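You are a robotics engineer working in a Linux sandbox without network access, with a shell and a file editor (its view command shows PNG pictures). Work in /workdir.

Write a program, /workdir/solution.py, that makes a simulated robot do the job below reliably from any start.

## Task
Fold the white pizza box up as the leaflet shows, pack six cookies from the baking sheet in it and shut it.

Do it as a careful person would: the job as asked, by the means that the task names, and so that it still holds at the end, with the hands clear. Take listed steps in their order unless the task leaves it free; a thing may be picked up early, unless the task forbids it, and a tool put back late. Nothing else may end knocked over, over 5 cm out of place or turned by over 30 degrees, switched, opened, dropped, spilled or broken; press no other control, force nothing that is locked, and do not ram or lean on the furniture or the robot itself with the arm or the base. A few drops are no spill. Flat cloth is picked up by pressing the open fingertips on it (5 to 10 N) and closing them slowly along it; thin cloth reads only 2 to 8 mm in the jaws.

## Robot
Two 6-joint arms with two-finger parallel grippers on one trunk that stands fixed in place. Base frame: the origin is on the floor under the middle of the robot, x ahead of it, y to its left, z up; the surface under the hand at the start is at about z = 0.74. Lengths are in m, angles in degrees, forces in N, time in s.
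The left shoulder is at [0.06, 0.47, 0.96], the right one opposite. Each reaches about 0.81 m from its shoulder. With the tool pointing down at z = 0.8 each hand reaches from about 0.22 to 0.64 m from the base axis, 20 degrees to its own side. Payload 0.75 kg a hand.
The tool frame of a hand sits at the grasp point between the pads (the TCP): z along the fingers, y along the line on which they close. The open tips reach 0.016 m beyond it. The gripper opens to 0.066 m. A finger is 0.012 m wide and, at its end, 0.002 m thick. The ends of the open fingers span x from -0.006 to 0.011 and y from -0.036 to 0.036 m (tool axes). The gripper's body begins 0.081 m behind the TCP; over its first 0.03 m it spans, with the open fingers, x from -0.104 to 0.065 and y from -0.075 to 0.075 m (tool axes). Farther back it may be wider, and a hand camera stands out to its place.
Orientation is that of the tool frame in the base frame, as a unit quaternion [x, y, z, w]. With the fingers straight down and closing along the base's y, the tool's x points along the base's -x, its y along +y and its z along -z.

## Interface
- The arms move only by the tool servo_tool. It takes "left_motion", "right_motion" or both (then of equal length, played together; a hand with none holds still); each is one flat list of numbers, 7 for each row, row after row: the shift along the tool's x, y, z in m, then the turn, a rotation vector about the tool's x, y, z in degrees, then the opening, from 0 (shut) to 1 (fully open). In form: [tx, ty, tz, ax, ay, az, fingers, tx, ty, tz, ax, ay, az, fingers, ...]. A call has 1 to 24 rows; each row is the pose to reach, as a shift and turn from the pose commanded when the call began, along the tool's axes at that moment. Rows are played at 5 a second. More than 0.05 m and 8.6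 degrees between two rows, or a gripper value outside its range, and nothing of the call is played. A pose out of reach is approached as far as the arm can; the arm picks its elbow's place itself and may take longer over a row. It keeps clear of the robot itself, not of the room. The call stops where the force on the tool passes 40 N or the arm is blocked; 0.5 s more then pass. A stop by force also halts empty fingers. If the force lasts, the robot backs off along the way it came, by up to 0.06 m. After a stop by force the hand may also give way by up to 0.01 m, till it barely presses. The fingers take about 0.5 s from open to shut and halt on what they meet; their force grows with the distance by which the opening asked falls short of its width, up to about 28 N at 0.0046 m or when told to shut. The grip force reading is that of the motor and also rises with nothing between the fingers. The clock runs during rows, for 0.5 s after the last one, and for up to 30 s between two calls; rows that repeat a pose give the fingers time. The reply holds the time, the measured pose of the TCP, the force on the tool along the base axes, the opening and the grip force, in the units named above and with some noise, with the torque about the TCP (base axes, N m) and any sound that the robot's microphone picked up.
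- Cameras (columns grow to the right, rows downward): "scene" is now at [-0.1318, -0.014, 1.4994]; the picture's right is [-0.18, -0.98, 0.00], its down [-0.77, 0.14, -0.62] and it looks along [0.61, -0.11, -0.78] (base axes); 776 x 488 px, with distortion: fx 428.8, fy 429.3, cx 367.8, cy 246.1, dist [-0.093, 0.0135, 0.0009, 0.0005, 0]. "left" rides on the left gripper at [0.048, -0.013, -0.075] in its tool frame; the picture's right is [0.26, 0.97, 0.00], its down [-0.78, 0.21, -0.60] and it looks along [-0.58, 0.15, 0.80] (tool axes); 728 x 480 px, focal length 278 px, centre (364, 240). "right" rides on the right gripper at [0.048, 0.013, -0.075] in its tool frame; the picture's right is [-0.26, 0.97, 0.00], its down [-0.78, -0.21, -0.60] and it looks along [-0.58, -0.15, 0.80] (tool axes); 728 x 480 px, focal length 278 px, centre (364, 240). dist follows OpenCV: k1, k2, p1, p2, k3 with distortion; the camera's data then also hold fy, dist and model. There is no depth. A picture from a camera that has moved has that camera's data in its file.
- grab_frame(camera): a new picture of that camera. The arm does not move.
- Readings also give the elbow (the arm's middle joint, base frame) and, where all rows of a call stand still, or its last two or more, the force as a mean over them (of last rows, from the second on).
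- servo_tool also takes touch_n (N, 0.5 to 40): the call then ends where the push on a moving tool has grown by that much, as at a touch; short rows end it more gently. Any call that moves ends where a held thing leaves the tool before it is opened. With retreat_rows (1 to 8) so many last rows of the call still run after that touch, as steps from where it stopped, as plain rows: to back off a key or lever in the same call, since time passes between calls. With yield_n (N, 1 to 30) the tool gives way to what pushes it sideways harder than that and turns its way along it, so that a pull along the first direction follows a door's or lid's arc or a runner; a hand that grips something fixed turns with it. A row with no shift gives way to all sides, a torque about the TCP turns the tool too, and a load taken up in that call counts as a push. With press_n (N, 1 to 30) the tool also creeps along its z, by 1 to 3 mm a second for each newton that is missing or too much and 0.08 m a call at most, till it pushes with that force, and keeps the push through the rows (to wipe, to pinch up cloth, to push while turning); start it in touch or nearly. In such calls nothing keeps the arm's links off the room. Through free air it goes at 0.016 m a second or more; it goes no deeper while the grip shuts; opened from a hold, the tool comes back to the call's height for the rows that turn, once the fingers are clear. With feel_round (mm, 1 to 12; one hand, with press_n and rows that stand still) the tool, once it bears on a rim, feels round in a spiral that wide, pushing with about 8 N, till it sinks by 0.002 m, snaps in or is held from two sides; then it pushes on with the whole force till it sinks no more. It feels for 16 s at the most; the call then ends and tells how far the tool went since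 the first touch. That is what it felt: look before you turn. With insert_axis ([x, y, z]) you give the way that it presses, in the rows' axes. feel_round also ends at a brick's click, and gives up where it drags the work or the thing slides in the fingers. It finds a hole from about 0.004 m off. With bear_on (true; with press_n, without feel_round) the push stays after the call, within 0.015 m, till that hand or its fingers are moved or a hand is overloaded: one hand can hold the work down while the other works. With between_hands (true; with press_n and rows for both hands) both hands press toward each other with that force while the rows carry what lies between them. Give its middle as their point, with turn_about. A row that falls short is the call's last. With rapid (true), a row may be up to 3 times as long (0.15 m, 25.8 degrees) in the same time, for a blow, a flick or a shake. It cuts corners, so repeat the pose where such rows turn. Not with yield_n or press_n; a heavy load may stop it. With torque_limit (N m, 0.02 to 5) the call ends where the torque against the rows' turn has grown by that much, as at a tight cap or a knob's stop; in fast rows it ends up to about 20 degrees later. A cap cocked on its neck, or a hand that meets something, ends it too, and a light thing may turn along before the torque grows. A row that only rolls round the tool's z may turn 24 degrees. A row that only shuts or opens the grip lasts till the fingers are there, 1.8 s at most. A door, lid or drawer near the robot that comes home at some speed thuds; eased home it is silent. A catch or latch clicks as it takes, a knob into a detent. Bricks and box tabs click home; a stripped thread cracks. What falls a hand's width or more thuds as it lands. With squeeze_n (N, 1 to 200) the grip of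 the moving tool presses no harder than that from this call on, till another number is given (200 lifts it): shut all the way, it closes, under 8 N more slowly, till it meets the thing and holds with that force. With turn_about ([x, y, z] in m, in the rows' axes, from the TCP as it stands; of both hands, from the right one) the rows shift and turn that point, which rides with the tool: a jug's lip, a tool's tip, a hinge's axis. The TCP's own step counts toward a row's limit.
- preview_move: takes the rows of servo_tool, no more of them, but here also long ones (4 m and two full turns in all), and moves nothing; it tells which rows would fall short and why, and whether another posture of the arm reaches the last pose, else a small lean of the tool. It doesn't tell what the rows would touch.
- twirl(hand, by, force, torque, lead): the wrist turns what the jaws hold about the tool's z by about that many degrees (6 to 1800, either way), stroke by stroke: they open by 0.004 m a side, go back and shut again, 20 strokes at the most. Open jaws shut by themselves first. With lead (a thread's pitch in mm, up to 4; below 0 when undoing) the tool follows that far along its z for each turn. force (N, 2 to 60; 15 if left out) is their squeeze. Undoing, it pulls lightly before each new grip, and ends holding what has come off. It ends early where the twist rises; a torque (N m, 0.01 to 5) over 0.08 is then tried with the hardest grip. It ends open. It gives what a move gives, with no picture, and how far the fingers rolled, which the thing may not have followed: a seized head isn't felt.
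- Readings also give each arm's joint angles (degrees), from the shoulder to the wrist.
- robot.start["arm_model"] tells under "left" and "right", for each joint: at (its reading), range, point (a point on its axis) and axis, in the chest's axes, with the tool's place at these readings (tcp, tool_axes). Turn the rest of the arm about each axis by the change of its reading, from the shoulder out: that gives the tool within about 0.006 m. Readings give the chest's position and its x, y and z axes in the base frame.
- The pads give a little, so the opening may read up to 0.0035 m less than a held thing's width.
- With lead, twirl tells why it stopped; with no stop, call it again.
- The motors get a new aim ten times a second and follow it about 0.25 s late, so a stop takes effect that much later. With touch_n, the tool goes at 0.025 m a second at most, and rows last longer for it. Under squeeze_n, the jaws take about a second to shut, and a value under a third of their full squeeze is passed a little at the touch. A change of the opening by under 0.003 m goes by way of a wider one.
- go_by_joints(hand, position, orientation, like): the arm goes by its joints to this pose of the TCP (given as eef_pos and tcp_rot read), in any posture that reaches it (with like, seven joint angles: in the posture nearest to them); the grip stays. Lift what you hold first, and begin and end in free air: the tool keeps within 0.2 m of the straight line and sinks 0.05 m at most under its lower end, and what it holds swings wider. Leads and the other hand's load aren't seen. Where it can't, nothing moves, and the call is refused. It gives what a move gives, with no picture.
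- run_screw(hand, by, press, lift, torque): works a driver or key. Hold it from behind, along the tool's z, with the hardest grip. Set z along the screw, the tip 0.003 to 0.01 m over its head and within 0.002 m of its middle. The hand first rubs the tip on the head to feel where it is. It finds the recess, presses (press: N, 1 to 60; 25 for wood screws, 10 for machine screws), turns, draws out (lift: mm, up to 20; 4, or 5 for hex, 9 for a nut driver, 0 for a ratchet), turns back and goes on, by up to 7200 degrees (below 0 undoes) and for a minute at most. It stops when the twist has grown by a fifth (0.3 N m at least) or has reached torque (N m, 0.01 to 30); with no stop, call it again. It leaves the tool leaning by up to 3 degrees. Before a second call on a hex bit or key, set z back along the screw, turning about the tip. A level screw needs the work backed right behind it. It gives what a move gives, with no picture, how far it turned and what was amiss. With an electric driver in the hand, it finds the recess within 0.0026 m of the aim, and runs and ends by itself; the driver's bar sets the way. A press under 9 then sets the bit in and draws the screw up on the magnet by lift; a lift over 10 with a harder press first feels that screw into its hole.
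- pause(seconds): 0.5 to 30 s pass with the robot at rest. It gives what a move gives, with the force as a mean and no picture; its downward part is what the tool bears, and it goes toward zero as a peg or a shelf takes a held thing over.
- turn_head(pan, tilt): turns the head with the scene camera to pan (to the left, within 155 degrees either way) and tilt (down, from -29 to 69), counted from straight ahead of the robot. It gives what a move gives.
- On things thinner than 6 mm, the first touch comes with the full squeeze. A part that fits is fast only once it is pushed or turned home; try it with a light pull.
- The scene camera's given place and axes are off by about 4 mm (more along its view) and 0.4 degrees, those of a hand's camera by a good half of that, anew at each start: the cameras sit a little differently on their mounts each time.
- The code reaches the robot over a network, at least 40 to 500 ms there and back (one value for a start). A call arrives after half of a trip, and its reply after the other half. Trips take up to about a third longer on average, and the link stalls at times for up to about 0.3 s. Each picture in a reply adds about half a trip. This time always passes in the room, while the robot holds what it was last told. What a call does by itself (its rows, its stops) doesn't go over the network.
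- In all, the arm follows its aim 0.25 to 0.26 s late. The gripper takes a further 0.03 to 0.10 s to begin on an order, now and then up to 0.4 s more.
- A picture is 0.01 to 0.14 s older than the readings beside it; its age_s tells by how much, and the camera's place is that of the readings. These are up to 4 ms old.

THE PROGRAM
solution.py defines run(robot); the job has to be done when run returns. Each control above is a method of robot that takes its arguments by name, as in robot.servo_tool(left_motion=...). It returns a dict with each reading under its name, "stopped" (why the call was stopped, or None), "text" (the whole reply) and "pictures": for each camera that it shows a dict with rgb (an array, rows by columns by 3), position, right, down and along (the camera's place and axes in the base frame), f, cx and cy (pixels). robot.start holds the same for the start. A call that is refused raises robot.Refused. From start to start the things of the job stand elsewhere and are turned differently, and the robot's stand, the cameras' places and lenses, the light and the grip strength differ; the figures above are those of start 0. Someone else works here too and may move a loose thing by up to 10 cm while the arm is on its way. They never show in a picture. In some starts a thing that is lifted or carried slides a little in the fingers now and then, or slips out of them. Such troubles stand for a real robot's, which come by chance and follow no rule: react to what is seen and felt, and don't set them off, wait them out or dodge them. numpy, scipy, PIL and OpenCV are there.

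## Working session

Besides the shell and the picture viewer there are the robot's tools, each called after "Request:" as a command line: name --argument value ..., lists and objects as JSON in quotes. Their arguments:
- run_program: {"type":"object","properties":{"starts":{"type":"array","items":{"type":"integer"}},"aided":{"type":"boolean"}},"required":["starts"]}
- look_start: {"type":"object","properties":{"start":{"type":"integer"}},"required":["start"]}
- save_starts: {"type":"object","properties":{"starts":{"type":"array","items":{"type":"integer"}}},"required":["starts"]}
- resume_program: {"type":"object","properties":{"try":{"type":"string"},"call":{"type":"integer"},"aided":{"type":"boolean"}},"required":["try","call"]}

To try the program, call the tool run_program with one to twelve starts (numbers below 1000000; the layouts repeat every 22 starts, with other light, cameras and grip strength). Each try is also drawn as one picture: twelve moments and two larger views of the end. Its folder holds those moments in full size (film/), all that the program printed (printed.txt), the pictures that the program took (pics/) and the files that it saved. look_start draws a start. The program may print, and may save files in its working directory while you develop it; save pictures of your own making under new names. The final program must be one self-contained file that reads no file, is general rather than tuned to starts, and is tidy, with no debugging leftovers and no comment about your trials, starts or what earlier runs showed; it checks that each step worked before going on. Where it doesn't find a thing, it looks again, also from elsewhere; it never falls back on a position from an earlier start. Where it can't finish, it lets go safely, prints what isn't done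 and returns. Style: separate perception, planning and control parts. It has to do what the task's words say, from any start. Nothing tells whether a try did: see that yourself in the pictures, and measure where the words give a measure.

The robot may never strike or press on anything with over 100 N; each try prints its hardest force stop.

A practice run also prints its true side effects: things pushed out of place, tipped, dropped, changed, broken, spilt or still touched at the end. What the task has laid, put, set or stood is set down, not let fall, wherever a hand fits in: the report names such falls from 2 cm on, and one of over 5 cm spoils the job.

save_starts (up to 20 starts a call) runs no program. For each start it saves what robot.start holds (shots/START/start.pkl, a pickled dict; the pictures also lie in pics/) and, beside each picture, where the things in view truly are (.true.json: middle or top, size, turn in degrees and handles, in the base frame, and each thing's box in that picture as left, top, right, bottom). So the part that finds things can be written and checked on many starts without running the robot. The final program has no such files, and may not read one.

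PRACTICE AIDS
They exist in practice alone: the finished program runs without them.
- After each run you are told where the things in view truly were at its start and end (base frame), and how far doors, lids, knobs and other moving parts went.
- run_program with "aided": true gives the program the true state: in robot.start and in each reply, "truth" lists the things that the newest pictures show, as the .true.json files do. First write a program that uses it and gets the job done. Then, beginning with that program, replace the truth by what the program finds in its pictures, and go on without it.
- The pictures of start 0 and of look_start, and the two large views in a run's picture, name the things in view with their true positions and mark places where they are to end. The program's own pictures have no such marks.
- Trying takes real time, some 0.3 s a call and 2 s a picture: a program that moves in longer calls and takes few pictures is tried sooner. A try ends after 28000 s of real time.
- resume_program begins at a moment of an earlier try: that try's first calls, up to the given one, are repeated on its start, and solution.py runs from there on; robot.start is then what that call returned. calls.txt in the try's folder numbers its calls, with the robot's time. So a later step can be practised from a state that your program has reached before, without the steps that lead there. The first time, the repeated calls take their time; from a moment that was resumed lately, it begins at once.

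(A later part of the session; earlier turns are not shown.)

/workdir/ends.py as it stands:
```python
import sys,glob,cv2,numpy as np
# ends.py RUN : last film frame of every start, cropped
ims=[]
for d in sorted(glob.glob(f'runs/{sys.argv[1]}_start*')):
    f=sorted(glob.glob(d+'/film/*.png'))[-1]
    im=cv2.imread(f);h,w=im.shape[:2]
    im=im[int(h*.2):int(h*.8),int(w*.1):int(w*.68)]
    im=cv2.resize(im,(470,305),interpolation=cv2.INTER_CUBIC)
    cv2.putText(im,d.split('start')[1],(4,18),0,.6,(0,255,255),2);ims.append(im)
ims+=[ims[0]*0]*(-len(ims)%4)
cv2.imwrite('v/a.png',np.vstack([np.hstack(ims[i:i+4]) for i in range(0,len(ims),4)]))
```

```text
truly, parts that move: white pizza box right front ear turns from 90 (shut) to 0 (open) degrees: -0 at the start, -3.9 to 149.9 on the way, 89.6 at the end; white pizza box right side turns from 90 (shut) to 0 (open) degrees: 0 at the start, 0 to 137.1 on the way, 89.6 at the end; white pizza box front wall turns from 90 (shut) to 0 (open) degrees: -0 at the start, -0.1 to 90.6 on the way, 89.4 at the end; white pizza box wall top turns from 90 (shut) to 0 (open) degrees: -0 at the start, -0 to 97.3 on the way, 93.8 at the end; white pizza box inner wall turns from 90 (shut) to 0 (open) degrees: 0 at the start, 0 to 110.3 on the way, 85.4 at the end; white pizza box right back ear turns from 90 (shut) to 0 (open) degrees: 0 at the start, -4 to 163.3 on the way, 89.9 at the end; white pizza box left front ear turns from 90 (shut) to 0 (open) degrees: -0 at the start, -4.1 to 149.7 on the way, 89.6 at the end; white pizza box right lid wing turns from 90 (shut) to 0 (open) degrees: 0 at the start, 0 to 163.6 on the way, 90 at the end
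folding the left wing up: it has bent no farther
packing six cookies: stopped in row 9 (right hand): the held thing left the tool; the commanded pose is now the measured one
Done: the box is folded, packed with six cookies and shut.

start 673: the program ran to its end; ended at 1204 s after 737 calls; force stops 0; side effects: none; picture: runs/077_start673/film.png
truly, at the start (base frame, m): white pizza box middle [0.356, -0.199, 0.741], turned -148.0 degrees; cookie middle [0.478, 0.12, 0.753], turned -20.0 degrees; white pizza box inside top [0.357, -0.201, 0.743], turned -148.0 degrees; cookie middle [0.478, 0.2, 0.753], turned -70.0 degrees; cookie middle [0.396, 0.2, 0.753], turned -170.0 degrees; cookie middle [0.314, 0.12, 0.753], turned 140.0 degrees; cookie middle [0.314, 0.2, 0.753], turned 90.0 degrees; cookie middle [0.396, 0.12, 0.753], turned -120.0 degrees; white pizza box front wall middle [0.29, -0.092, 0.741], turned to -0.0 degrees (shut 90.0, open 0.0); white pizza box wall top middle [0.276, -0.069, 0.741], turned to 0.0 degrees (shut 90.0, open 0.0); white pizza box left front ear middle [0.392, -0.027, 0.741], turned to -0.0 degrees (shut 90.0, open 0.0); white pizza box inner wall middle [0.262, -0.046, 0.741], turned to 0.0 degrees (shut 90.0, open 0.0); white pizza box left side middle [0.459, -0.136, 0.741], turned to 0.0 degrees (shut 90.0, open 0.0); baking sheet middle [0.396, 0.16, 0.742], turned -90.0 degrees; stand pillar middle [0.516, 0.352, 0.789], turned -90.0 degrees; white pizza box right side middle [0.254, -0.263, 0.741], turned to 0.0 degrees (shut 90.0, open 0.0)
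truly, at the end (base frame, m): stand pillar middle [0.516, 0.352, 0.789], turned -90.0 degrees; pink ice cream ball middle [0.526, 0.44, 0.771], turned -20.0 degrees; purple t-shirt middle [0.339, -0.707, 0.771]; stand pillar middle [0.568, 0.352, 0.789], turned -90.0 degrees; purple ice cream ball middle [0.596, 0.44, 0.771], turned 120.0 degrees; wafer roll middle [0.616, 0.352, 0.783], turned -90.0 degrees; baking sheet middle [0.396, 0.16, 0.742], turned -90.0 degrees; white pizza box back wall middle [0.414, -0.132, 0.766], turned to 87.4 degrees (shut 90.0, open 0.0); wafer roll middle [0.652, 0.352, 0.783], turned -90.0 degrees; blue ice cream ball middle [0.666, 0.44, 0.771], turned -90.0 degrees; topping board middle [0.651, 0.4, 0.755], turned -90.0 degrees
truly, parts that move: white pizza box front wall turns from 90 (shut) to 0 (open) degrees: -0 at the start, -1.4 to 90.6 on the way, 89.4 at the end; white pizza box wall top turns from 90 (shut) to 0 (open) degrees: 0 at the start, -0.6 to 96.6 on the way, 93.9 at the end; white pizza box left front ear turns from 90 (shut) to 0 (open) degrees: -0 at the start, -5.4 to 143.8 on the way, 89.6 at the end; white pizza box inner wall turns from 90 (shut) to 0 (open) degrees: 0 at the start, 0 to 110.4 on the way, 85.3 at the end; white pizza box left side turns from 90 (shut) to 0 (open) degrees: 0 at the start, 0 to 138.1 on the way, 89.7 at the end; white pizza box right side turns from 90 (shut) to 0 (open) degrees: 0 at the start, 0 to 137.4 on the way, 89.6 at the end; white pizza box right back ear turns from 90 (shut) to 0 (open) degrees: 0 at the start, -0.9 to 163.7 on the way, 90 at the end; white pizza box right lid wing turns from 90 (shut) to 0 (open) degrees: 0 at the start, 0 to 165.2 on the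 way, 90.9 at the end
Done: the box is folded, packed with six cookies and shut.

start 674: the program ran to its end; ended at 1364 s after 764 calls; force stops 2, the hardest at 42 N; side effects: none; picture: runs/077_start674/film.png
truly, at the start (base frame, m): white pizza box middle [0.366, -0.183, 0.741], turned 149.0 degrees; cookie middle [0.462, 0.171, 0.753], turned -24.0 degrees; white pizza box inside top [0.365, -0.185, 0.743], turned 149.0 degrees; cookie middle [0.304, 0.261, 0.753], turned 86.0 degrees; cookie middle [0.467, 0.25, 0.753], turned -74.0 degrees; cookie middle [0.38, 0.176, 0.753], turned -124.0 degrees; cookie middle [0.299, 0.182, 0.753], turned 136.0 degrees; cookie middle [0.386, 0.256, 0.753], turned -174.0 degrees; stand pillar middle [0.516, 0.352, 0.789], turned -90.0 degrees; baking sheet middle [0.383, 0.216, 0.742], turned -94.0 degrees; stand pillar middle [0.568, 0.352, 0.789], turned -90.0 degrees; pink ice cream ball middle [0.526, 0.44, 0.771], turned -20.0 degrees; wafer roll middle [0.616, 0.352, 0.783], turned -90.0 degrees; white pizza box right front ear middle [0.33, -0.012, 0.741], turned to 0.0 degrees (shut 90.0, open 0.0); white pizza box right side middle [0.263, -0.12, 0.741], turned to 0.0 degrees (shut 90.0, open 0.0); purple ice cream ball middle [0.596, 0.44, 0.771], turned 120.0 degrees
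truly, at the end (base frame, m): stand pillar middle [0.516, 0.352, 0.789], turned -90.0 degrees; pink ice cream ball middle [0.526, 0.44, 0.771], turned -20.0 degrees; purple t-shirt middle [0.339, -0.707, 0.771]; stand pillar middle [0.568, 0.352, 0.789], turned -90.0 degrees; baking sheet middle [0.383, 0.216, 0.742], turned -94.0 degrees; purple ice cream ball middle [0.596, 0.44, 0.771], turned 120.0 degrees; wafer roll middle [0.616, 0.352, 0.783], turned -90.0 degrees; white pizza box back wall middle [0.446, -0.152, 0.766], turned to 87.6 degrees (shut 90.0, open 0.0); wafer roll middle [0.652, 0.352, 0.783], turned -90.0 degrees; blue ice cream ball middle [0.666, 0.44, 0.771], turned -90.0 degrees; topping board middle [0.651, 0.4, 0.755], turned -90.0 degrees
truly, parts that move: white pizza box right front ear turns from 90 (shut) to 0 (open) degrees: 0 at the start, -4.5 to 147.3 on the way, 89.6 at the end; white pizza box right side turns from 90 (shut) to 0 (open) degrees: 0 at the start, 0 to 137.5 on the way, 89.7 at the end; white pizza box front wall turns from 90 (shut) to 0 (open) degrees: -0 at the start, -0.9 to 90.6 on the way, 89.4 at the end; white pizza box wall top turns from 90 (shut) to 0 (open) degrees: -0 at the start, -0 to 97.3 on the way, 93.9 at the end; white pizza box inner wall turns from 90 (shut) to 0 (open) degrees: 0 at the start, 0 to 110.2 on the way, 85.2 at the end; white pizza box left lid wing turns from 90 (shut) to 0 (open) degrees: 0 at the start, 0 to 162.3 on the way, 93.3 at the end; white pizza box lid turns from 90 (shut) to 0 (open) degrees: -0 at the start, -1.5 to 94.4 on the way, 94.4 at the end; white pizza box lid flap turns from 90 (shut) to 0 (open) degrees: 0 at the start, 0 to 128.8 on the way, 85.3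 at the end
folding the left wing up: it has bent no farther
packing six cookies: the cookie is not where it was
Done: the box is folded, packed with six cookies and shut.

start 676: the program ran to its end; ended at 1207 s after 707 calls; force stops 0; side effects: none; picture: runs/077_start676/film.png
truly, at the start (base frame, m): white pizza box middle [0.461, -0.064, 0.741], turned -177.0 degrees; cookie middle [0.426, 0.351, 0.753], turned 151.0 degrees; white pizza box inside top [0.461, -0.066, 0.743], turned -177.0 degrees; cookie middle [0.507, 0.337, 0.753], turned 51.0 degrees; cookie middle [0.493, 0.259, 0.753], turned 1.0 degrees; cookie middle [0.587, 0.324, 0.753], turned -49.0 degrees; cookie middle [0.574, 0.245, 0.753], turned -99.0 degrees; cookie middle [0.413, 0.272, 0.753], turned 101.0 degrees; white pizza box right side middle [0.341, -0.07, 0.741], turned to 0.0 degrees (shut 90.0, open 0.0); white pizza box right front ear middle [0.335, 0.058, 0.741], turned to -0.0 degrees (shut 90.0, open 0.0); white pizza box front wall middle [0.456, 0.062, 0.741], turned to -0.0 degrees (shut 90.0, open 0.0); white pizza box wall top middle [0.454, 0.089, 0.741], turned to -0.0 degrees (shut 90.0, open 0.0); white pizza box inner wall middle [0.453, 0.116, 0.741], turned to 0.0 degrees (shut 90.0, open 0.0); white pizza box right back ear middle [0.347, -0.195, 0.741], turned to 0.0 degrees (shut 90.0, open 0.0); white pizza box back wall middle [0.467, -0.19, 0.741], turned to -0.0 degrees (shut 90.0, open 0.0); baking sheet middle [0.5, 0.298, 0.742], turned 81.0 degrees
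truly, at the end (base frame, m): purple t-shirt middle [0.389, -0.607, 0.771]; stand pillar middle [0.566, 0.452, 0.789], turned -90.0 degrees; baking sheet middle [0.5, 0.298, 0.742], turned 81.0 degrees; pink ice cream ball middle [0.576, 0.54, 0.771], turned -20.0 degrees; stand pillar middle [0.618, 0.452, 0.789], turned -90.0 degrees; white pizza box back wall middle [0.43, -0.13, 0.766], turned to 87.4 degrees (shut 90.0, open 0.0); purple ice cream ball middle [0.646, 0.54, 0.771], turned 120.0 degrees; wafer roll middle [0.666, 0.452, 0.783], turned -90.0 degrees
truly, parts that move: white pizza box right side turns from 90 (shut) to 0 (open) degrees: 0 at the start, 0 to 133.6 on the way, 89.5 at the end; white pizza box right front ear turns from 90 (shut) to 0 (open) degrees: -0 at the start, -0.7 to 147.9 on the way, 89.6 at the end; white pizza box front wall turns from 90 (shut) to 0 (open) degrees: -0 at the start, -0.3 to 90.6 on the way, 89.4 at the end; white pizza box wall top turns from 90 (shut) to 0 (open) degrees: -0 at the start, -0 to 93.2 on the way, 92.6 at the end; white pizza box inner wall turns from 90 (shut) to 0 (open) degrees: 0 at the start, 0 to 110.8 on the way, 86.5 at the end; white pizza box right back ear turns from 90 (shut) to 0 (open) degrees: 0 at the start, -0.1 to 161.9 on the way, 90 at the end; white pizza box back wall turns from 90 (shut) to 0 (open) degrees: -0 at the start, -1.7 to 90.5 on the way, 87.4 at the end; white pizza box right lid wing turns from 90 (shut) to 0 (open) degrees: 0 at the start, 0 to 165.2 on the way, 90.6 at the end
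Done: the box is folded, packed with six cookies and shut.

start 677: the program ran to its end; ended at 1377 s after 756 calls; force stops 1, the hardest at 44 N; side effects: none; picture: runs/077_start677/film.png
truly, at the start (base frame, m): white pizza box middle [0.361, -0.142, 0.741], turned 168.0 degrees; cookie middle [0.332, 0.128, 0.753], turned 124.0 degrees; white pizza box inside top [0.361, -0.144, 0.743], turned 168.0 degrees; cookie middle [0.392, 0.225, 0.753], turned 74.0 degrees; cookie middle [0.313, 0.205, 0.753], turned 174.0 degrees; cookie middle [0.491, 0.167, 0.753], turned -76.0 degrees; cookie middle [0.472, 0.245, 0.753], turned -26.0 degrees; cookie middle [0.411, 0.147, 0.753], turned 24.0 degrees; stand pillar middle [0.466, 0.352, 0.789], turned -90.0 degrees; stand pillar middle [0.518, 0.352, 0.789], turned -90.0 degrees; white pizza box front wall middle [0.386, -0.019, 0.741], turned to -0.0 degrees (shut 90.0, open 0.0); wafer roll middle [0.566, 0.352, 0.783], turned -90.0 degrees; white pizza box wall top middle [0.392, 0.008, 0.741], turned to -0.0 degrees (shut 90.0, open 0.0); white pizza box right side middle [0.243, -0.118, 0.741], turned to 0.0 degrees (shut 90.0, open 0.0); white pizza box right front ear middle [0.269, 0.007, 0.741], turned to -0.0 degrees (shut 90.0, open 0.0); white pizza box inner wall middle [0.397, 0.035, 0.741], turned to 0.0 degrees (shut 90.0, open 0.0)
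truly, at the end (base frame, m): stand pillar middle [0.466, 0.352, 0.789], turned -90.0 degrees; pink ice cream ball middle [0.476, 0.44, 0.771], turned -20.0 degrees; stand pillar middle [0.518, 0.352, 0.789], turned -90.0 degrees; purple t-shirt middle [0.289, -0.707, 0.771]; purple ice cream ball middle [0.546, 0.44, 0.771], turned 120.0 degrees; wafer roll middle [0.566, 0.352, 0.783], turned -90.0 degrees; baking sheet middle [0.402, 0.186, 0.742], turned 104.0 degrees; wafer roll middle [0.602, 0.352, 0.783], turned -90.0 degrees; white pizza box back wall middle [0.442, -0.171, 0.766], turned to 89.8 degrees (shut 90.0, open 0.0); blue ice cream ball middle [0.616, 0.44, 0.771], turned -90.0 degrees; topping board middle [0.601, 0.4, 0.755], turned -90.0 degrees; wafer roll middle [0.638, 0.352, 0.783], turned -90.0 degrees; checked dishcloth middle [0.551, -0.7, 0.742]; cone stand base middle [0.566, 0.705, 0.749], turned -90.0 degrees
truly, parts that move: white pizza box front wall turns from 90 (shut) to 0 (open) degrees: -0 at the start, -0.4 to 90.6 on the way, 89.4 at the end; white pizza box wall top turns from 90 (shut) to 0 (open) degrees: -0 at the start, -0 to 92.2 on the way, 91.3 at the end; white pizza box right side turns from 90 (shut) to 0 (open) degrees: 0 at the start, 0 to 138.2 on the way, 89.4 at the end; white pizza box right front ear turns from 90 (shut) to 0 (open) degrees: -0 at the start, -5.5 to 144.6 on the way, 89.6 at the end; white pizza box inner wall turns from 90 (shut) to 0 (open) degrees: 0 at the start, 0 to 111.2 on the way, 87.9 at the end; white pizza box left side turns from 90 (shut) to 0 (open) degrees: 0 at the start, 0 to 139.5 on the way, 89.4 at the end; white pizza box left front ear turns from 90 (shut) to 0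 (open) degrees: -0 at the start, -7.4 to 143.3 on the way, 89.6 at the end; white pizza box back wall turns from 90 (shut) to 0 (open) degrees: -0 at the start, -1.1 to 90.5 on the way, 89.8 at the end
shutting the lid: stopped in row 8 (left hand): the force on the tool passed its limit at 44 N (the readings are from after the stop); the commanded pose is now the measured one
Done: the box is folded, packed with six cookies and shut.

start 678: the program ran to its end; ended at 1486 s after 755 calls; force stops 0; side effects: none; picture: runs/077_start678/film.png
truly, at the start (base frame, m): white pizza box middle [0.31, -0.148, 0.741], turned 178.0 degrees; cookie middle [0.536, 0.125, 0.753], turned -96.0 degrees; white pizza box inside top [0.31, -0.149, 0.743], turned 178.0 degrees; cookie middle [0.463, 0.212, 0.753], turned 54.0 degrees; cookie middle [0.381, 0.221, 0.753], turned 154.0 degrees; cookie middle [0.544, 0.204, 0.753], turned -46.0 degrees; cookie middle [0.455, 0.133, 0.753], turned 4.0 degrees; cookie middle [0.373, 0.141, 0.753], turned 104.0 degrees; stand pillar middle [0.466, 0.352, 0.789], turned -90.0 degrees; white pizza box front wall middle [0.314, -0.022, 0.741], turned to -0.0 degrees (shut 90.0, open 0.0); stand pillar middle [0.518, 0.352, 0.789], turned -90.0 degrees; white pizza box wall top middle [0.314, 0.005, 0.741], turned to -0.0 degrees (shut 90.0, open 0.0); white pizza box inner wall middle [0.315, 0.032, 0.741], turned to 0.0 degrees (shut 90.0, open 0.0); white pizza box right front ear middle [0.193, -0.017, 0.741], turned to -0.0 degrees (shut 90.0, open 0.0); baking sheet middle [0.459, 0.173, 0.742], turned 84.0 degrees; white pizza box right side middle [0.189, -0.144, 0.741], turned to 0.0 degrees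 (shut 90.0, open 0.0)
truly, at the end (base frame, m): stand pillar middle [0.466, 0.352, 0.789], turned -90.0 degrees; pink ice cream ball middle [0.476, 0.44, 0.771], turned -20.0 degrees; stand pillar middle [0.518, 0.352, 0.789], turned -90.0 degrees; purple t-shirt middle [0.289, -0.707, 0.771]; purple ice cream ball middle [0.546, 0.44, 0.771], turned 120.0 degrees; wafer roll middle [0.566, 0.352, 0.783], turned -90.0 degrees; wafer roll middle [0.602, 0.352, 0.783], turned -90.0 degrees; white pizza box back wall middle [0.43, -0.167, 0.766], turned to 87.4 degrees (shut 90.0, open 0.0); blue ice cream ball middle [0.616, 0.44, 0.771], turned -90.0 degrees; topping board middle [0.601, 0.4, 0.755], turned -90.0 degrees; baking sheet middle [0.459, 0.173, 0.742], turned 84.0 degrees; wafer roll middle [0.638, 0.352, 0.783], turned -90.0 degrees; checked dishcloth middle [0.552, -0.698, 0.742]
truly, parts that move: white pizza box front wall turns from 90 (shut) to 0 (open) degrees: -0 at the start, -0.1 to 90.6 on the way, 89.4 at the end; white pizza box wall top turns from 90 (shut) to 0 (open) degrees: -0 at the start, -0 to 94.9 on the way, 93.9 at the end; white pizza box inner wall turns from 90 (shut) to 0 (open) degrees: 0 at the start, 0 to 110.3 on the way, 85.2 at the end; white pizza box right front ear turns from 90 (shut) to 0 (open) degrees: -0 at the start, -4.9 to 146.5 on the way, 89.6 at the end; white pizza box right side turns from 90 (shut) to 0 (open) degrees: 0 at the start, 0 to 137.8 on the way, 89.7 at the end; white pizza box lid flap turns from 90 (shut) to 0 (open) degrees: 0 at the start, 0 to 123.7 on the way, 86.6 at the end; white pizza box lid turns from 90 (shut) to 0 (open) degrees: 0 at the start, -1.2 to 93.1 on the way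, 93.1 at the end; white pizza box right lid wing turns from 90 (shut) to 0 (open) degrees: 0 at the start, 0 to 165.7 on the way, 90.8 at the end
Done: the box is folded, packed with six cookies and shut.
```

```bash
cd /workdir && cmp job.py solution.py && echo same && python3 ends.py 077 && ls runs | tail -15
```

```text
same
075_start551
076_start5
076_start8
077_start660
077_start662
077_start666
077_start667
077_start670
077_start671
077_start672
077_start673
077_start674
077_start676
077_start677
077_start678
```

View /workdir/v/a.png

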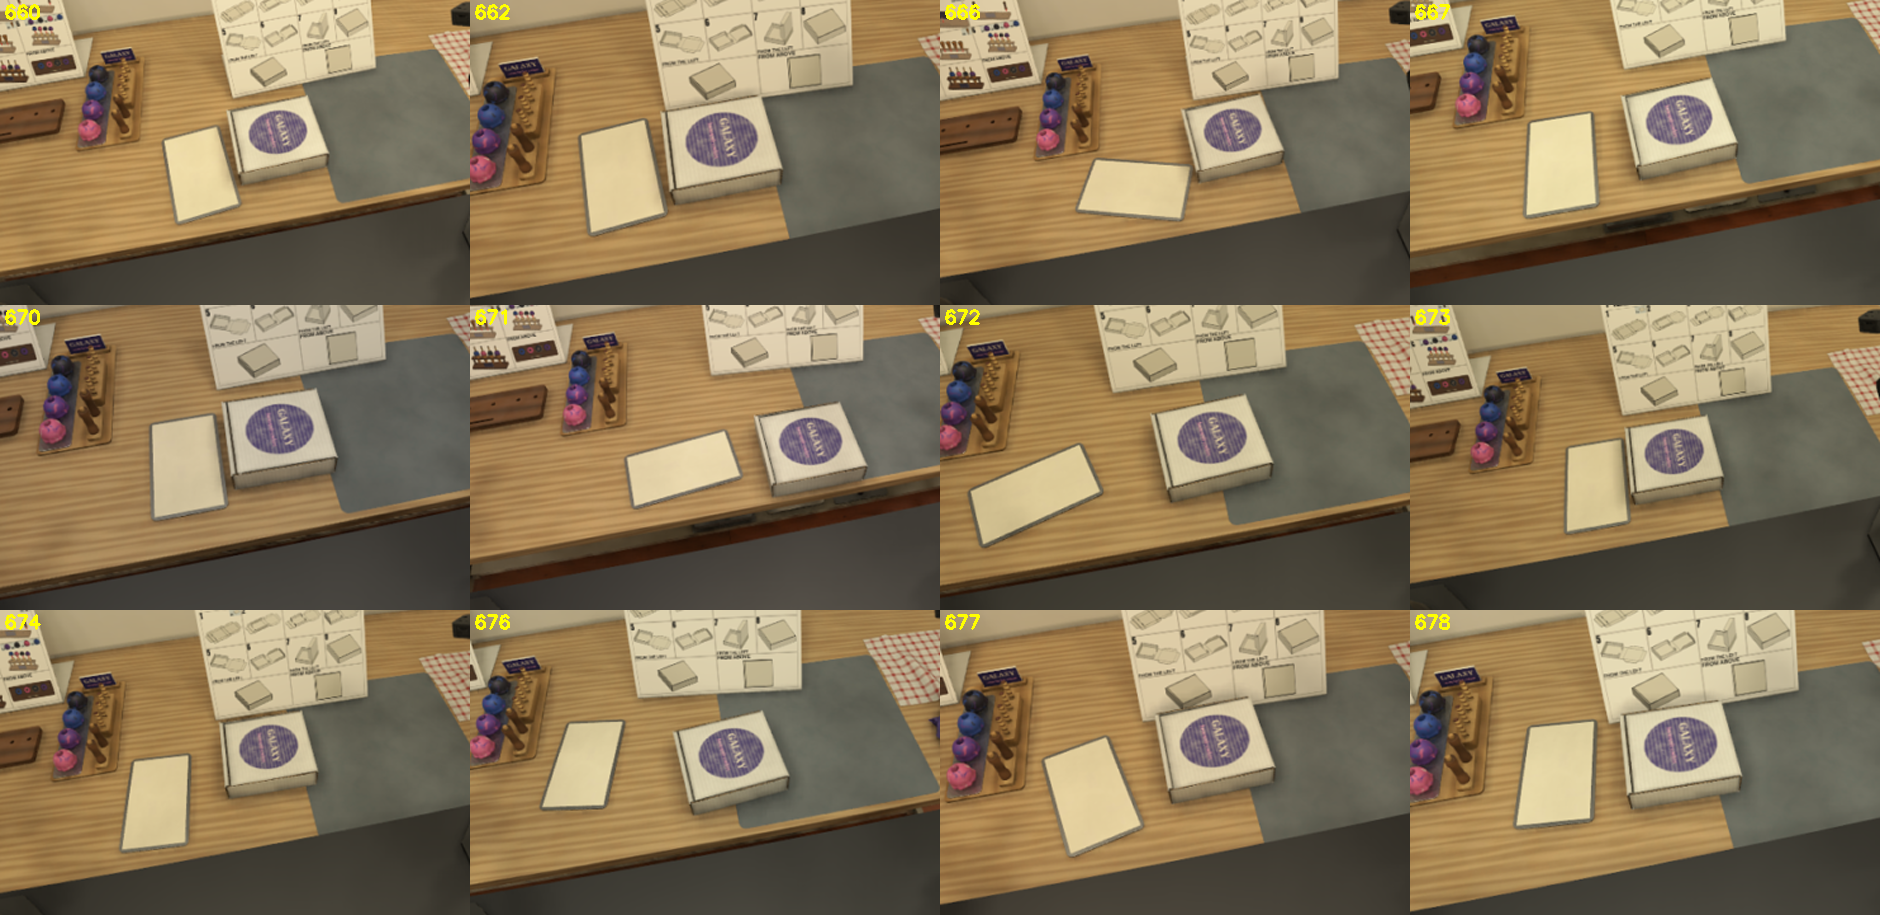

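```bash
cd /workdir && grep -n "def \|^class " src/e_job.py && cat runs/077_start672/printed.txt | head -50
```

```text
22:class Unfinished(Exception):
26:def front_guesses():
33:def lid_guesses(flap, lowest=0, highest=186):
39:class Job:
40:    def __init__(self, robot):
50:    def box(self):
53:    def angle(self, *names):
56:    def steps(self):
68:    def persist(self, what, done, act, tries, guesses=tuple):
82:    def stand_clear(self):
90:    def look_afresh(self, what, guesses):
104:    def travel(self, arm, pose, hold=1):
108:    def park(self, arm):
114:    def make_way_for(self, arm):
117:    def approach(self, plan, hover=None, alone=True):
134:    def pinch(self, arm, pose, squeeze=200):
139:    def arrange(self, cost_at):
161:    def survey(self):
170:    def calibrate(self):
180:    def take_sight(self, arm, x, y, z, yaw, lean):
192:    def take_tap(self, arm, y, lead):
205:    def fold_sides(self):
209:    def fold_lid_edges(self):
213:    def raising_cost(self, name, box):
225:    def fold_up(self, name, goal):
227:        def act():
242:        def done():
247:    def lever_up(self, name):
268:    def stroke(self, arm, lever, name):
283:        def pose(angle, shift, force):
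286:        def load(angle):
302:    def seat(self, arm, lever, roll, press):
316:    def overbend(self, plan, name):
327:    def flatten(self, name):
341:    def fold_ears(self):
345:    def fold_ear(self, name):
348:        def cost_at(box):
351:        def act():
375:    def unpin(self):
379:    def fold_front(self):
380:        def act():
388:        def locked():
393:    def scoop_front(self):
409:    def roll_front(self):
431:    def squeeze_front(self, poses):
440:    def lock_front(self):
460:    def approach_rim(self):
466:    def firm_front(self, down):
471:    def press_front_home(self, down, stages):
487:    def packed(self):
490:    def pack(self):
494:    def place_tray(self):
498:    def take_stock(self):
503:    def pack_one(self):
524:    def move_cookie(self, take, top, put, goal):
541:    def spot_cookie(self, arm, top, leeway):
547:    def straddle_cookie(self, arm, top, grip):
555:    def deliver_cookie(self, put, top):
573:    def set_cookie_down(self, arm, *poses):
585:    def close_lid(self):
588:        def act():
600:    def anchor(self):
605:    def raise_lid(self, flap):
616:    def sweep_lid(self):
625:    def tuck_lid(self, flap):
658:def run(robot):
folding the left wing up: it has bent no farther
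packing six cookies: stopped in row 9 (right hand): the held thing left the tool; the commanded pose is now the measured one
Done: the box is folded, packed with six cookies and shut.
```

```bash
cd /workdir && sed -n 1,160p src/e_job.py && sed -n 483,700p src/e_job.py
```

```text
# ============================================================================
# The job
# ============================================================================

# Where each hand's camera looks at the blank from, to calibrate its arm: a point (mm on the box), a yaw and a lean.
SIGHTS = {"right": [(0, 30, 190, 0, 0), (20, -60, 110, 0, 0), (-50, 20, 110, 70, 15), (40, 60, 110, -60, 0),
                    (-30, 240, 110, -100, 0), (-20, 150, 120, 180, 10)],
          "left": [(0, -150, 190, 90, 0), (30, -190, 120, 90, 0), (0, -120, 120, 140, 25), (50, -150, 120, 40, 10),
                   (0, -80, 140, 180, 15)]}

# A flat flap follows the finger only if that reaches the table and lies flat on its edge. These are tried in turn:
# the hand's dip and twist, the pinning finger's distance from the crease (mm), the squeeze and the push (N).
FIRST_LIFTS = [(3.6, 0, 13, 14, 17), (3.8, 2, 9, 20, 21), (4.6, -2, 13, 14, 17), (3.6, 0, 20, 20, 21),
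               (5.2, 2, 9, 20, 21), (2.9, 0, 9, 14, 17), (4.2, -3, 9, 20, 21), (3.6, 3, 13, 14, 17)]

# Locking the front wall, step by step: the push on its rim, and the squeeze and opening of the jaws that hold it.
LOCKING = [(10, 9, 0), (18, 9, 0), (26, 9, 0), (27, 4, 0), (28, 4, 0.014)]
FIRMING = [(10, 9, 0.026), (20, 9, 0.026), (27, 9, 0.026)]


class Unfinished(Exception):
    """A step could not be done in several tries."""


def front_guesses():
    """Shapes in which the front wall may rest: leaning out with the inner wall loose, or upright and rolled in."""
    loose = [(front, bend) for front in range(0, 76, 5) for bend in range(0, 141, 10) if front > 25 or bend < 30]
    return [{"front": front, "rim": bend * (0.4 + bend / 1700), "inner": bend * (0.6 - bend / 1700)}
            for front, bend in loose + list(itertools.product((85, 90, 95), (170, 180)))]


def lid_guesses(flap, lowest=0, highest=186):
    """Shapes of the back wall and the lid, whose flap stands square once it is inside the tray."""
    return [{"lid": lid, "back": back, "flap": flap if back + lid < 170 else 90}
            for back in range(0, 91, 5) for lid in range(-6, 97, 4) if lowest <= back + lid <= highest]


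class Job:
    def __init__(self, robot):
        self.link = Link(robot)
        self.arms = self.left, self.right = Arm(self.link, "left"), Arm(self.link, "right")
        self.eyes = Eyes(self.link, self.arms)
        self.planner = Planner(self.eyes.table, self.left, self.right)
        self.misses, self.bends = Counter(), Counter()
        self.pressed_home = self.tray_placed = False
        self.vacated = []       # places on the baking sheet from which the right hand has taken a cookie

    @property
    def box(self):
        return self.eyes.box

    def angle(self, *names):
        return sum(self.box.angles[name] for name in names)

    def steps(self):
        return {"finding the flat box": self.survey,
                "calibrating the arms": self.calibrate,
                "folding the sides up": self.fold_sides,
                "folding the ears in": self.fold_ears,
                "folding and locking the front wall": self.fold_front,
                "folding the lid's wings and flap": self.fold_lid_edges,
                "packing six cookies": self.pack,
                "shutting the lid": self.close_lid}

    # --- trying, looking and getting about ---

    def persist(self, what, done, act, tries, guesses=tuple):
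        """Act until `done`; after a setback get clear, look afresh with these guesses, and go on from there."""
        for _ in range(tries):
            if done():
                return
            try:
                act()
            except Setback as setback:
                print(f"{what}: {setback}")
                self.stand_clear()
                self.look_afresh(what, guesses())
        if not done():
            raise Unfinished(what)

    def stand_clear(self):
        """The left hand goes first, since the right may be holding the box down for it."""
        for arm in self.arms * 2:
            if not arm.parked:
                arm.withdraw()
            with contextlib.suppress(Setback):
                self.park(arm)

    def look_afresh(self, what, guesses):
        others = [angles_between(name, -2, 100, 4) for name in CREASES if self.angle(name) > 3
                  and name not in ("rim", "inner") and "ear" not in name
                  and not any(name in options[0] for options in guesses)]
        for y, more in ((None, []), (0, []), (200, []), (None, others), (100, others)):
            with contextlib.suppress(Setback):
                if y is not None:
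                    height = (self.box.top() - TABLE) / MM + 90
                    plan = self.planner.leaning(self.right, self.box, [(x, y, height) for x in (0, 50, -50)], (180, 0))
                    self.travel(self.right, plan.poses(self.box)[0])
                self.eyes.look(None if y is None else self.right, list(guesses) + more, 6)
                return
        raise Unfinished(f"{what}: the box cannot be made out")

    def travel(self, arm, pose, hold=1):
        height = TABLE + 0.25 if self.box is None else max(TABLE + 0.09, self.box.top() + 0.045)
        arm.travel(pose, height, hold)

    def park(self, arm):
        if not arm.parked:
            side = 1 if arm is self.left else -1
            self.travel(arm, Pose(vec(0.29, side * 0.46, 0.99), rot_z(-side * 30) @ DOWN, press=0), hold=0)
            arm.parked = True

    def make_way_for(self, arm):
        self.park(self.left if arm is self.right else self.right)

    def approach(self, plan, hover=None, alone=True):
        """Go to a plan's first pose, look again from there, and give its poses for the box as it is now."""
        if plan.cost >= 100:
            raise Setback("out of reach")
        if alone:
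            self.make_way_for(plan.arm)
        for _ in range(3):
            before = self.box
            self.travel(plan.arm, (hover(before) if hover else plan.poses(before)[0])._replace(press=0))
            self.eyes.look(plan.arm)
            poses = plan.poses(self.box)
            if math.dist(before.middle, self.box.middle) < 0.012 and abs(before.yaw - self.box.yaw) < 4:
                return poses
            if self.planner.strain(plan.arm, poses) > max(plan.cost, 10) + 15:
                break
        raise Setback("the box has been moved")

    def pinch(self, arm, pose, squeeze=200):
        arm.reach(pose._replace(press=0))
        if not 0.3 * MM < arm.shut(squeeze) < 6 * MM:
            raise Setback("the fingers missed the card")

    def arrange(self, cost_at):
        """Move the box, if need be, to where the next manoeuvre is easy."""
        plan = self.planner.place(self.box, cost_at)
        if plan is None:
            return
        arm, poses = plan.arm, self.approach(plan)
        if poses[1].press:
            arm.move([shifted(poses[1], UP * 8 * MM, press=0), shifted(poses[1], UP * MM, press=6, lever=0)])
            arm.move([shifted(poses[2], UP * MM, press=6)], step=0.006, hold=3)
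            arm.lift(UP * 0.05)
            shift, spin = poses[2].tip - poses[1].tip, 0
        else:
            self.pinch(arm, poses[1])
            arm.move([shifted(poses[2], UP * MM, opening=0)], step=0.012, swing=3)
            arm.let_go(0.05, 0.04)
            spin = turn_of(poses[2].axes @ poses[1].axes.T)[2]
            shift = poses[2].tip + rot_z(spin) @ (self.box.middle - poses[1].tip) - self.box.middle
        self.eyes.box = self.box.placed(self.box.x + shift[0], self.box.y + shift[1], self.box.yaw + spin)
        self.eyes.look(arm, give=5)

    # --- finding the blank and calibrating the arms ---

        return bool(self.link.clicks or depths[-1] > min(2.5 * MM, depths[1] + 2.3 * MM))

    # --- cookies ---

    def packed(self):
        return [top for top in self.eyes.cookies if self.box.holds(top)]

    def pack(self):
        self.persist("placing the tray for packing", lambda: self.tray_placed, self.place_tray, 3)
        self.persist("packing six cookies", lambda: len(self.packed()) >= 6, self.pack_one, 20)

    def place_tray(self):
        self.arrange(lambda box: self.planner.packing_cost(box) + self.planner.closing_cost(box))
        self.tray_placed = True

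    def take_stock(self):
        for arm in self.arms:
            self.park(arm)
        self.eyes.count_cookies(self.eyes.look().views[0])

    def pack_one(self):
        """Bring one cookie to the next free place, or to where the right hand can take it over from the left."""
        self.take_stock()
        inside, slots = self.packed(), slot_tops(self.box)
        free = [slot for slot in slots if all(math.dist(slot, top) > 0.032 for top in inside)]
        loose = sorted((top for top in self.eyes.cookies if not self.box.holds(top)), key=lambda top: top[1])
        if len(inside) >= 6:
            return
        if not free or not loose:
            raise Setback("no cookie or no room for one can be seen")
        relayed = [top for top in inside if math.dist(top, slots[-1]) < 0.032]
        walls = tray_balls(self.box, [top for top in inside if math.dist(top, slots[-1]) >= 0.032] + loose[1:])
        ways = [(0, self.left, loose[0], free[0]), (2, self.right, loose[0], free[0])]
        ways += [(-20, self.right, top, free[0]) for top in relayed] or [(12, self.left, loose[0], free[-1])]
        ways += [(10, self.left, loose[0], spot) for spot in self.vacated
                 if spot[1] < loose[0][1] - 0.02 and math.dist(spot, loose[0]) > 0.05]
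        take, top, put, goal = self.planner.transfer(ways, walls)
        self.move_cookie(take, top, put, goal)
        if take.arm is self.right and take.cost < 8 and not self.box.holds(top):
            self.vacated.append(top)

    def move_cookie(self, take, top, put, goal):
        arm = take.arm
        self.travel(arm, take.poses(top)[0]._replace(opening=OPEN))
        top = self.spot_cookie(arm, top, 0.025)
        take = self.planner.within_reach(take, top)
        above, grip = take.poses(top)
        self.straddle_cookie(arm, top, grip._replace(opening=0.06 if self.box.holds(top) else OPEN))
        if not 0.045 < arm.shut(9, 0.04) < 0.053:
            raise Setback("the cookie is not between the fingers")
        try:
            self.deliver_cookie(put, goal + UP * COOKIE_RADIUS * abs(sin(put.option[0] - take.option[0])))
        except Setback as setback:
            if arm.opening < 0.044 < arm.width() and not isinstance(setback, Slipped):
                self.travel(arm, above._replace(opening=None))
                self.set_cookie_down(arm, above, grip)
            raise

    def spot_cookie(self, arm, top, leeway):
        seen = self.eyes.cookies_near(self.eyes.hand_view(arm)[0], top, 0.07)
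        if not seen or math.dist(seen[0], top) > leeway:
            raise Setback("the cookie is not where it was")
        return seen[0]

    def straddle_cookie(self, arm, top, grip):
        """Go down in short stages with a look before each, since a fingertip that lands hard on a cookie breaks it."""
        arm.reach(shifted(grip, UP * 25 * MM))
        self.spot_cookie(arm, top, 9 * MM)
        arm.move([shifted(grip, UP * 8 * MM)], step=5 * MM)
        self.spot_cookie(arm, top, 9 * MM)
        arm.reach(grip)

    def deliver_cookie(self, put, top):
        """Carry the cookie over its place, and allow for where the box lies now and how the cookie sits in the jaws."""
        arm, before, view = put.arm, self.box, None
        self.travel(arm, put.poses(top)[0]._replace(opening=None))
        with contextlib.suppress(Setback):
            view = self.eyes.look(arm).views[1]
        if arm.width() < 0.044:
            raise Setback("the cookie has slipped out of the fingers")
        if before.holds(top):
            top = self.box.at(*before.local(top))
        if math.dist(before.middle, self.box.middle) > 0.012:
            self.travel(arm, put.poses(top)[0]._replace(opening=None))
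        elif view:
            held = top + arm.true_pose().tip - put.poses(top)[1].tip
            for seen in self.eyes.cookies_near(view, held, 0.045)[:1]:
                top = top - np.clip(seen - held, -6 * MM, 6 * MM)
        self.set_cookie_down(arm, *put.poses(top))

    def set_cookie_down(self, arm, *poses):
        above, down = (pose._replace(opening=None) for pose in poses)
        arm.move([above], hold=0)
        arm.reach(shifted(down, UP * 7 * MM), step=0.015)
        with contextlib.suppress(Stopped):
            arm.move([down], step=1.5 * MM, touch_n=6)
        here = arm.aim()
        arm.move([here._replace(opening=0.056)], hold=2)
        arm.move([shifted(here, UP * 0.065)], hold=0)

    # --- lid ---

    def close_lid(self):
        flap = self.angle("flap")

        def act():
            if self.angle("back", "lid") < 20:
                self.arrange(self.planner.closing_cost)
            self.anchor()
            if self.angle("back", "lid") < 20:
                self.raise_lid(flap)
            self.sweep_lid()
            self.tuck_lid(flap)

        self.persist("shutting the lid", lambda: self.angle("back", "lid") > 174 and self.angle("back") > 78, act, 4,
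                     lambda: [lid_guesses(flap)])

    def anchor(self):
        down = self.approach(self.planner.anchor(self.box))[1]
        self.left.reach(shifted(down, UP * 5 * MM, press=0))
        self.left.move([down])

    def raise_lid(self, flap):
        poses = self.approach(self.planner.raise_lid(self.box, self.left.body()), alone=False)
        self.pinch(self.right, poses[1], 8)
        self.right.move(poses[2:], step=0.015, swing=5, hold=5)
        self.link.wait(5)
        self.right.move(poses[-2:4:-1], step=0.02, hold=0)
        self.right.let_go(0.03, 0.05)
        self.eyes.box = self.box.bent({"back": 30})
        self.park(self.right)
        self.eyes.look(None, [lid_guesses(flap, 0, 100)])

    def sweep_lid(self):
        poses = self.planner.sweep(self.box).poses(self.box)
        self.travel(self.right, poses[0])
        for part in (poses[1:5], poses[5:8], poses[8:11]):
            self.right.move(part, step=0.015, hold=2)
        self.left.lift(UP * 0.07 - self.box.axes[:, 1] * 0.08)
        self.right.move(poses[11:], step=0.01, hold=2)
        self.eyes.box = self.box.bent({"back": 90, "lid": sweep_stages(self.box)[-1][1] - 91})

    def tuck_lid(self, flap):
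        left, right, expected = self.left, self.right, self.angle("back", "lid")
        plan = self.planner.tuck(self.box, right.body())
        left.travel(plan.poses(self.box)[0], TABLE + 0.15)
        self.eyes.look(left, [lid_guesses(flap, 120, 169)])
        if self.angle("back", "lid") < expected - 9:
            raise Setback("the wings did not go inside the tray")
        box = self.box
        poses, toward_lid = plan.poses(box), box.axes[:, 1]
        left.move(poses[:1])
        left.reach(poses[1], 4 * MM, step=0.008)
        above, low, behind = self.planner.backstop(box, plan.body(box, 3)).poses(box)
        right.move([shifted(backed(right.aim(), 0.03), toward_lid * 0.04)], hold=0)
        right.travel(above, TABLE + 0.11, hold=0)
        right.move([low])
        right.reach(behind, step=0.008)
        for pose in poses[2:4] + poses[3:]:
            left.push([pose], step=0.005, hold=2)
        for ahead in (0.005, 0.012):
            if left.true_pose().tip[2] > poses[-1].tip[2] + 4 * MM:
                here = shifted(left.true_pose(), UP * 2 * MM - toward_lid * ahead)
                left.push([here, shifted(poses[-1], -toward_lid * ahead)], step=0.005, hold=2)
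        self.link.wait(5)
        right.move([shifted(right.aim(), toward_lid * back + UP * rise) for back, rise in ((0.01, 0), (0.03, 0.08))])
        left.push([left.aim()._replace(press=5)], hold=2)
        self.link.wait(20)
        left.lift(UP * 0.08)
        self.eyes.box = box.bent({"back": 90, "lid": 90, "flap": 90})
        for arm in self.arms:
            self.park(arm)
        self.eyes.look(None, [lid_guesses(flap)])


def run(robot):
    job = Job(robot)
    steps = job.steps()
    for number, step in enumerate(steps.values()):
        try:
            step()
        except Exception as reason:     # whatever went wrong, the hands must still let go and get clear
            print(f"Gave up at: {reason}. Not done: {', '.join(list(steps)[number:])}.")
            break
    else:
        print("Done: the box is folded, packed with six cookies and shut.")
    job.stand_clear()
```

```bash
cd /workdir && grep -n "def \|^class " src/d_planning.py src/c_control.py && grep -n -B12 -A8 "held thing" runs/077_start672/calls.txt | cut -c1-260
```

```text
src/d_planning.py:12:def upright(axes, sense):
src/d_planning.py:17:def outward(arm, point):
src/d_planning.py:21:def leaning_poses(arm, box, option):
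src/d_planning.py:29:class Lever:
src/d_planning.py:33:    def __init__(self, box, name, option):
src/d_planning.py:42:    def card(self, angle, radius):
src/d_planning.py:47:    def pose(self, roll, width, above=0.0, inward=0.0):
src/d_planning.py:53:    def width_at(self, angle, roll):
src/d_planning.py:59:    def stroke(self, first_roll, peak, most_roll):
src/d_planning.py:72:    def most_roll(self, arm, width, inward):
src/d_planning.py:82:def lever_poses(box, option):
src/d_planning.py:88:def overbend_poses(box, option):
src/d_planning.py:95:    def pose(angle, rise, opening):
src/d_planning.py:105:def flatten_poses(box, option):
src/d_planning.py:116:def ear_angles(box, name):
src/d_planning.py:121:def ear_poses(box, option):
src/d_planning.py:131:def wall_poses(box, option):
src/d_planning.py:143:def front_pose(box, point, lean, width, along, sense, sideways=0):
src/d_planning.py:150:def scoop_poses(box, option):
src/d_planning.py:159:def on_inner_wall(front, bend, radius):
src/d_planning.py:170:def roll_poses(box, option):
src/d_planning.py:179:    def pose(point, lean, width):
src/d_planning.py:182:    def standing_up(angle, width):
src/d_planning.py:208:def lock_poses(box, option):
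src/d_planning.py:217:def cookie_poses(arm, top, option):
src/d_planning.py:225:def tray_balls(box, cookies):
src/d_planning.py:236:def slot_tops(box):
src/d_planning.py:240:def anchor_poses(box, option):
src/d_planning.py:248:def on_lid(box, back, slope, x, reach, z):
src/d_planning.py:252:def raise_lid_poses(box, option):
src/d_planning.py:262:def sweep_stages(box):
src/d_planning.py:275:def sweep_poses(box, option):
src/d_planning.py:285:def backstop_poses(box, option):
src/d_planning.py:292:def tuck_poses(box, option):
src/d_planning.py:312:class Plan(namedtuple("Plan", "cost arm build option")):
src/d_planning.py:313:    def poses(self, box):
src/d_planning.py:316:    def body(self, box, index=-1):
src/d_planning.py:321:def gap_between(body, other):
src/d_planning.py:327:def cheapest(plans):
src/d_planning.py:331:class Planner:
src/d_planning.py:334:    def __init__(self, table, left, right):
src/d_planning.py:337:    def strain(self, arm, poses, obstacle=None, bound=math.inf, among_things=False):
src/d_planning.py:357:    def clearance(self, body, pose, obstacle, among_things):
src/d_planning.py:374:    def choose(self, arm, box, build, options, obstacle=None, step=0.7, among_things=False):
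src/d_planning.py:385:    def either_arm(self, plan_for):
src/d_planning.py:389:    def leaning(self, arm, box, points, yaws, least=0):
src/d_planning.py:393:    def pin(self, arm, box, y):
src/d_planning.py:396:    def lever(self, box, name):
src/d_planning.py:401:    def overbend(self, box, name, quick=False):
src/d_planning.py:409:    def flatten(self, box, name):
src/d_planning.py:413:    def ear(self, box, name):
src/d_planning.py:414:        def plan_for(arm):
src/d_planning.py:418:    def scoop(self, box):
src/d_planning.py:426:    def roll(self, box, quick=False):
src/d_planning.py:428:        def awkward(option):
src/d_planning.py:445:    def lock(self, box, obstacle):
src/d_planning.py:450:    def cookie(self, arm, top, obstacle, leans, flips=(180, 0)):
src/d_planning.py:455:    def within_reach(self, plan, top):
src/d_planning.py:463:    def both_places(self, arm, first, second, walls):
src/d_planning.py:470:    def transfer(self, ways, walls):
src/d_planning.py:480:    def packing_cost(self, box):
src/d_planning.py:491:    def anchor(self, box):
src/d_planning.py:494:    def raise_lid(self, box, obstacle):
src/d_planning.py:498:    def sweep(self, box):
src/d_planning.py:502:    def backstop(self, box, obstacle):
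src/d_planning.py:506:    def tuck(self, box, obstacle):
src/d_planning.py:511:    def closing_cost(self, box):
src/d_planning.py:518:    def carry(self, box, goal):
src/d_planning.py:520:        def both_ends(start, option):
src/d_planning.py:530:    def drag(self, arm, box, goal):
src/d_planning.py:532:        def both_ends(start, option):
src/d_planning.py:539:    def crowding(self, box):
src/d_planning.py:547:    def place(self, box, cost_at):
src/d_planning.py:549:        def detour(x, y, yaw):
src/c_control.py:15:def shifted(pose, shift=0.0, **changes):
src/c_control.py:19:def backed(pose, distance, **changes):
src/c_control.py:23:class Stopped(Setback):
src/c_control.py:27:class Slipped(Stopped):
src/c_control.py:31:class Link:
src/c_control.py:34:    def __init__(self, robot):
src/c_control.py:40:    def call(self, control, **arguments):
src/c_control.py:49:    def wait(self, seconds):
src/c_control.py:53:class Joints:
src/c_control.py:59:    def __init__(self, start, hand):
src/c_control.py:65:    def forward(self, angles):
src/c_control.py:80:    def inverse(self, tip, axes, near=None):
src/c_control.py:109:def balls(chain, opening):
src/c_control.py:116:class Arm:
src/c_control.py:124:    def __init__(self, link, hand):
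src/c_control.py:137:    def correct(self, errors):
src/c_control.py:141:    def reading(self, name):
src/c_control.py:144:    def width(self):
src/c_control.py:147:    def read_pose(self):
src/c_control.py:151:    def angles(self, picture=None):
src/c_control.py:160:    def true_pose(self):
src/c_control.py:163:    def aim(self):
src/c_control.py:166:    def camera_pose(self, angles, errors):
src/c_control.py:171:    def body(self, angles=None, opening=None):
src/c_control.py:178:    def outline(self):
src/c_control.py:182:    def settle(self):
src/c_control.py:187:    def command_for(self, angles, drift, press, lever):
src/c_control.py:197:    def rows_for(self, poses, step, swing):
src/c_control.py:217:    def playable(self, rows):
src/c_control.py:234:    def move(self, poses, step=0.03, swing=7, hold=1, **options):
src/c_control.py:258:    def recover(self):
src/c_control.py:268:    def reach(self, pose, slack=1.2 * MM, **options):
src/c_control.py:274:    def push(self, poses, **options):
src/c_control.py:281:    def descend(self, poses, **options):
src/c_control.py:291:    def overhead(self, tip, axes, height, near):
src/c_control.py:301:    def travel(self, pose, height, hold=1):
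src/c_control.py:315:    def shut(self, squeeze=200, opening=0.0):
src/c_control.py:327:    def let_go(self, opening, distance):
src/c_control.py:331:    def lift(self, shift):
src/c_control.py:336:    def withdraw(self):
```

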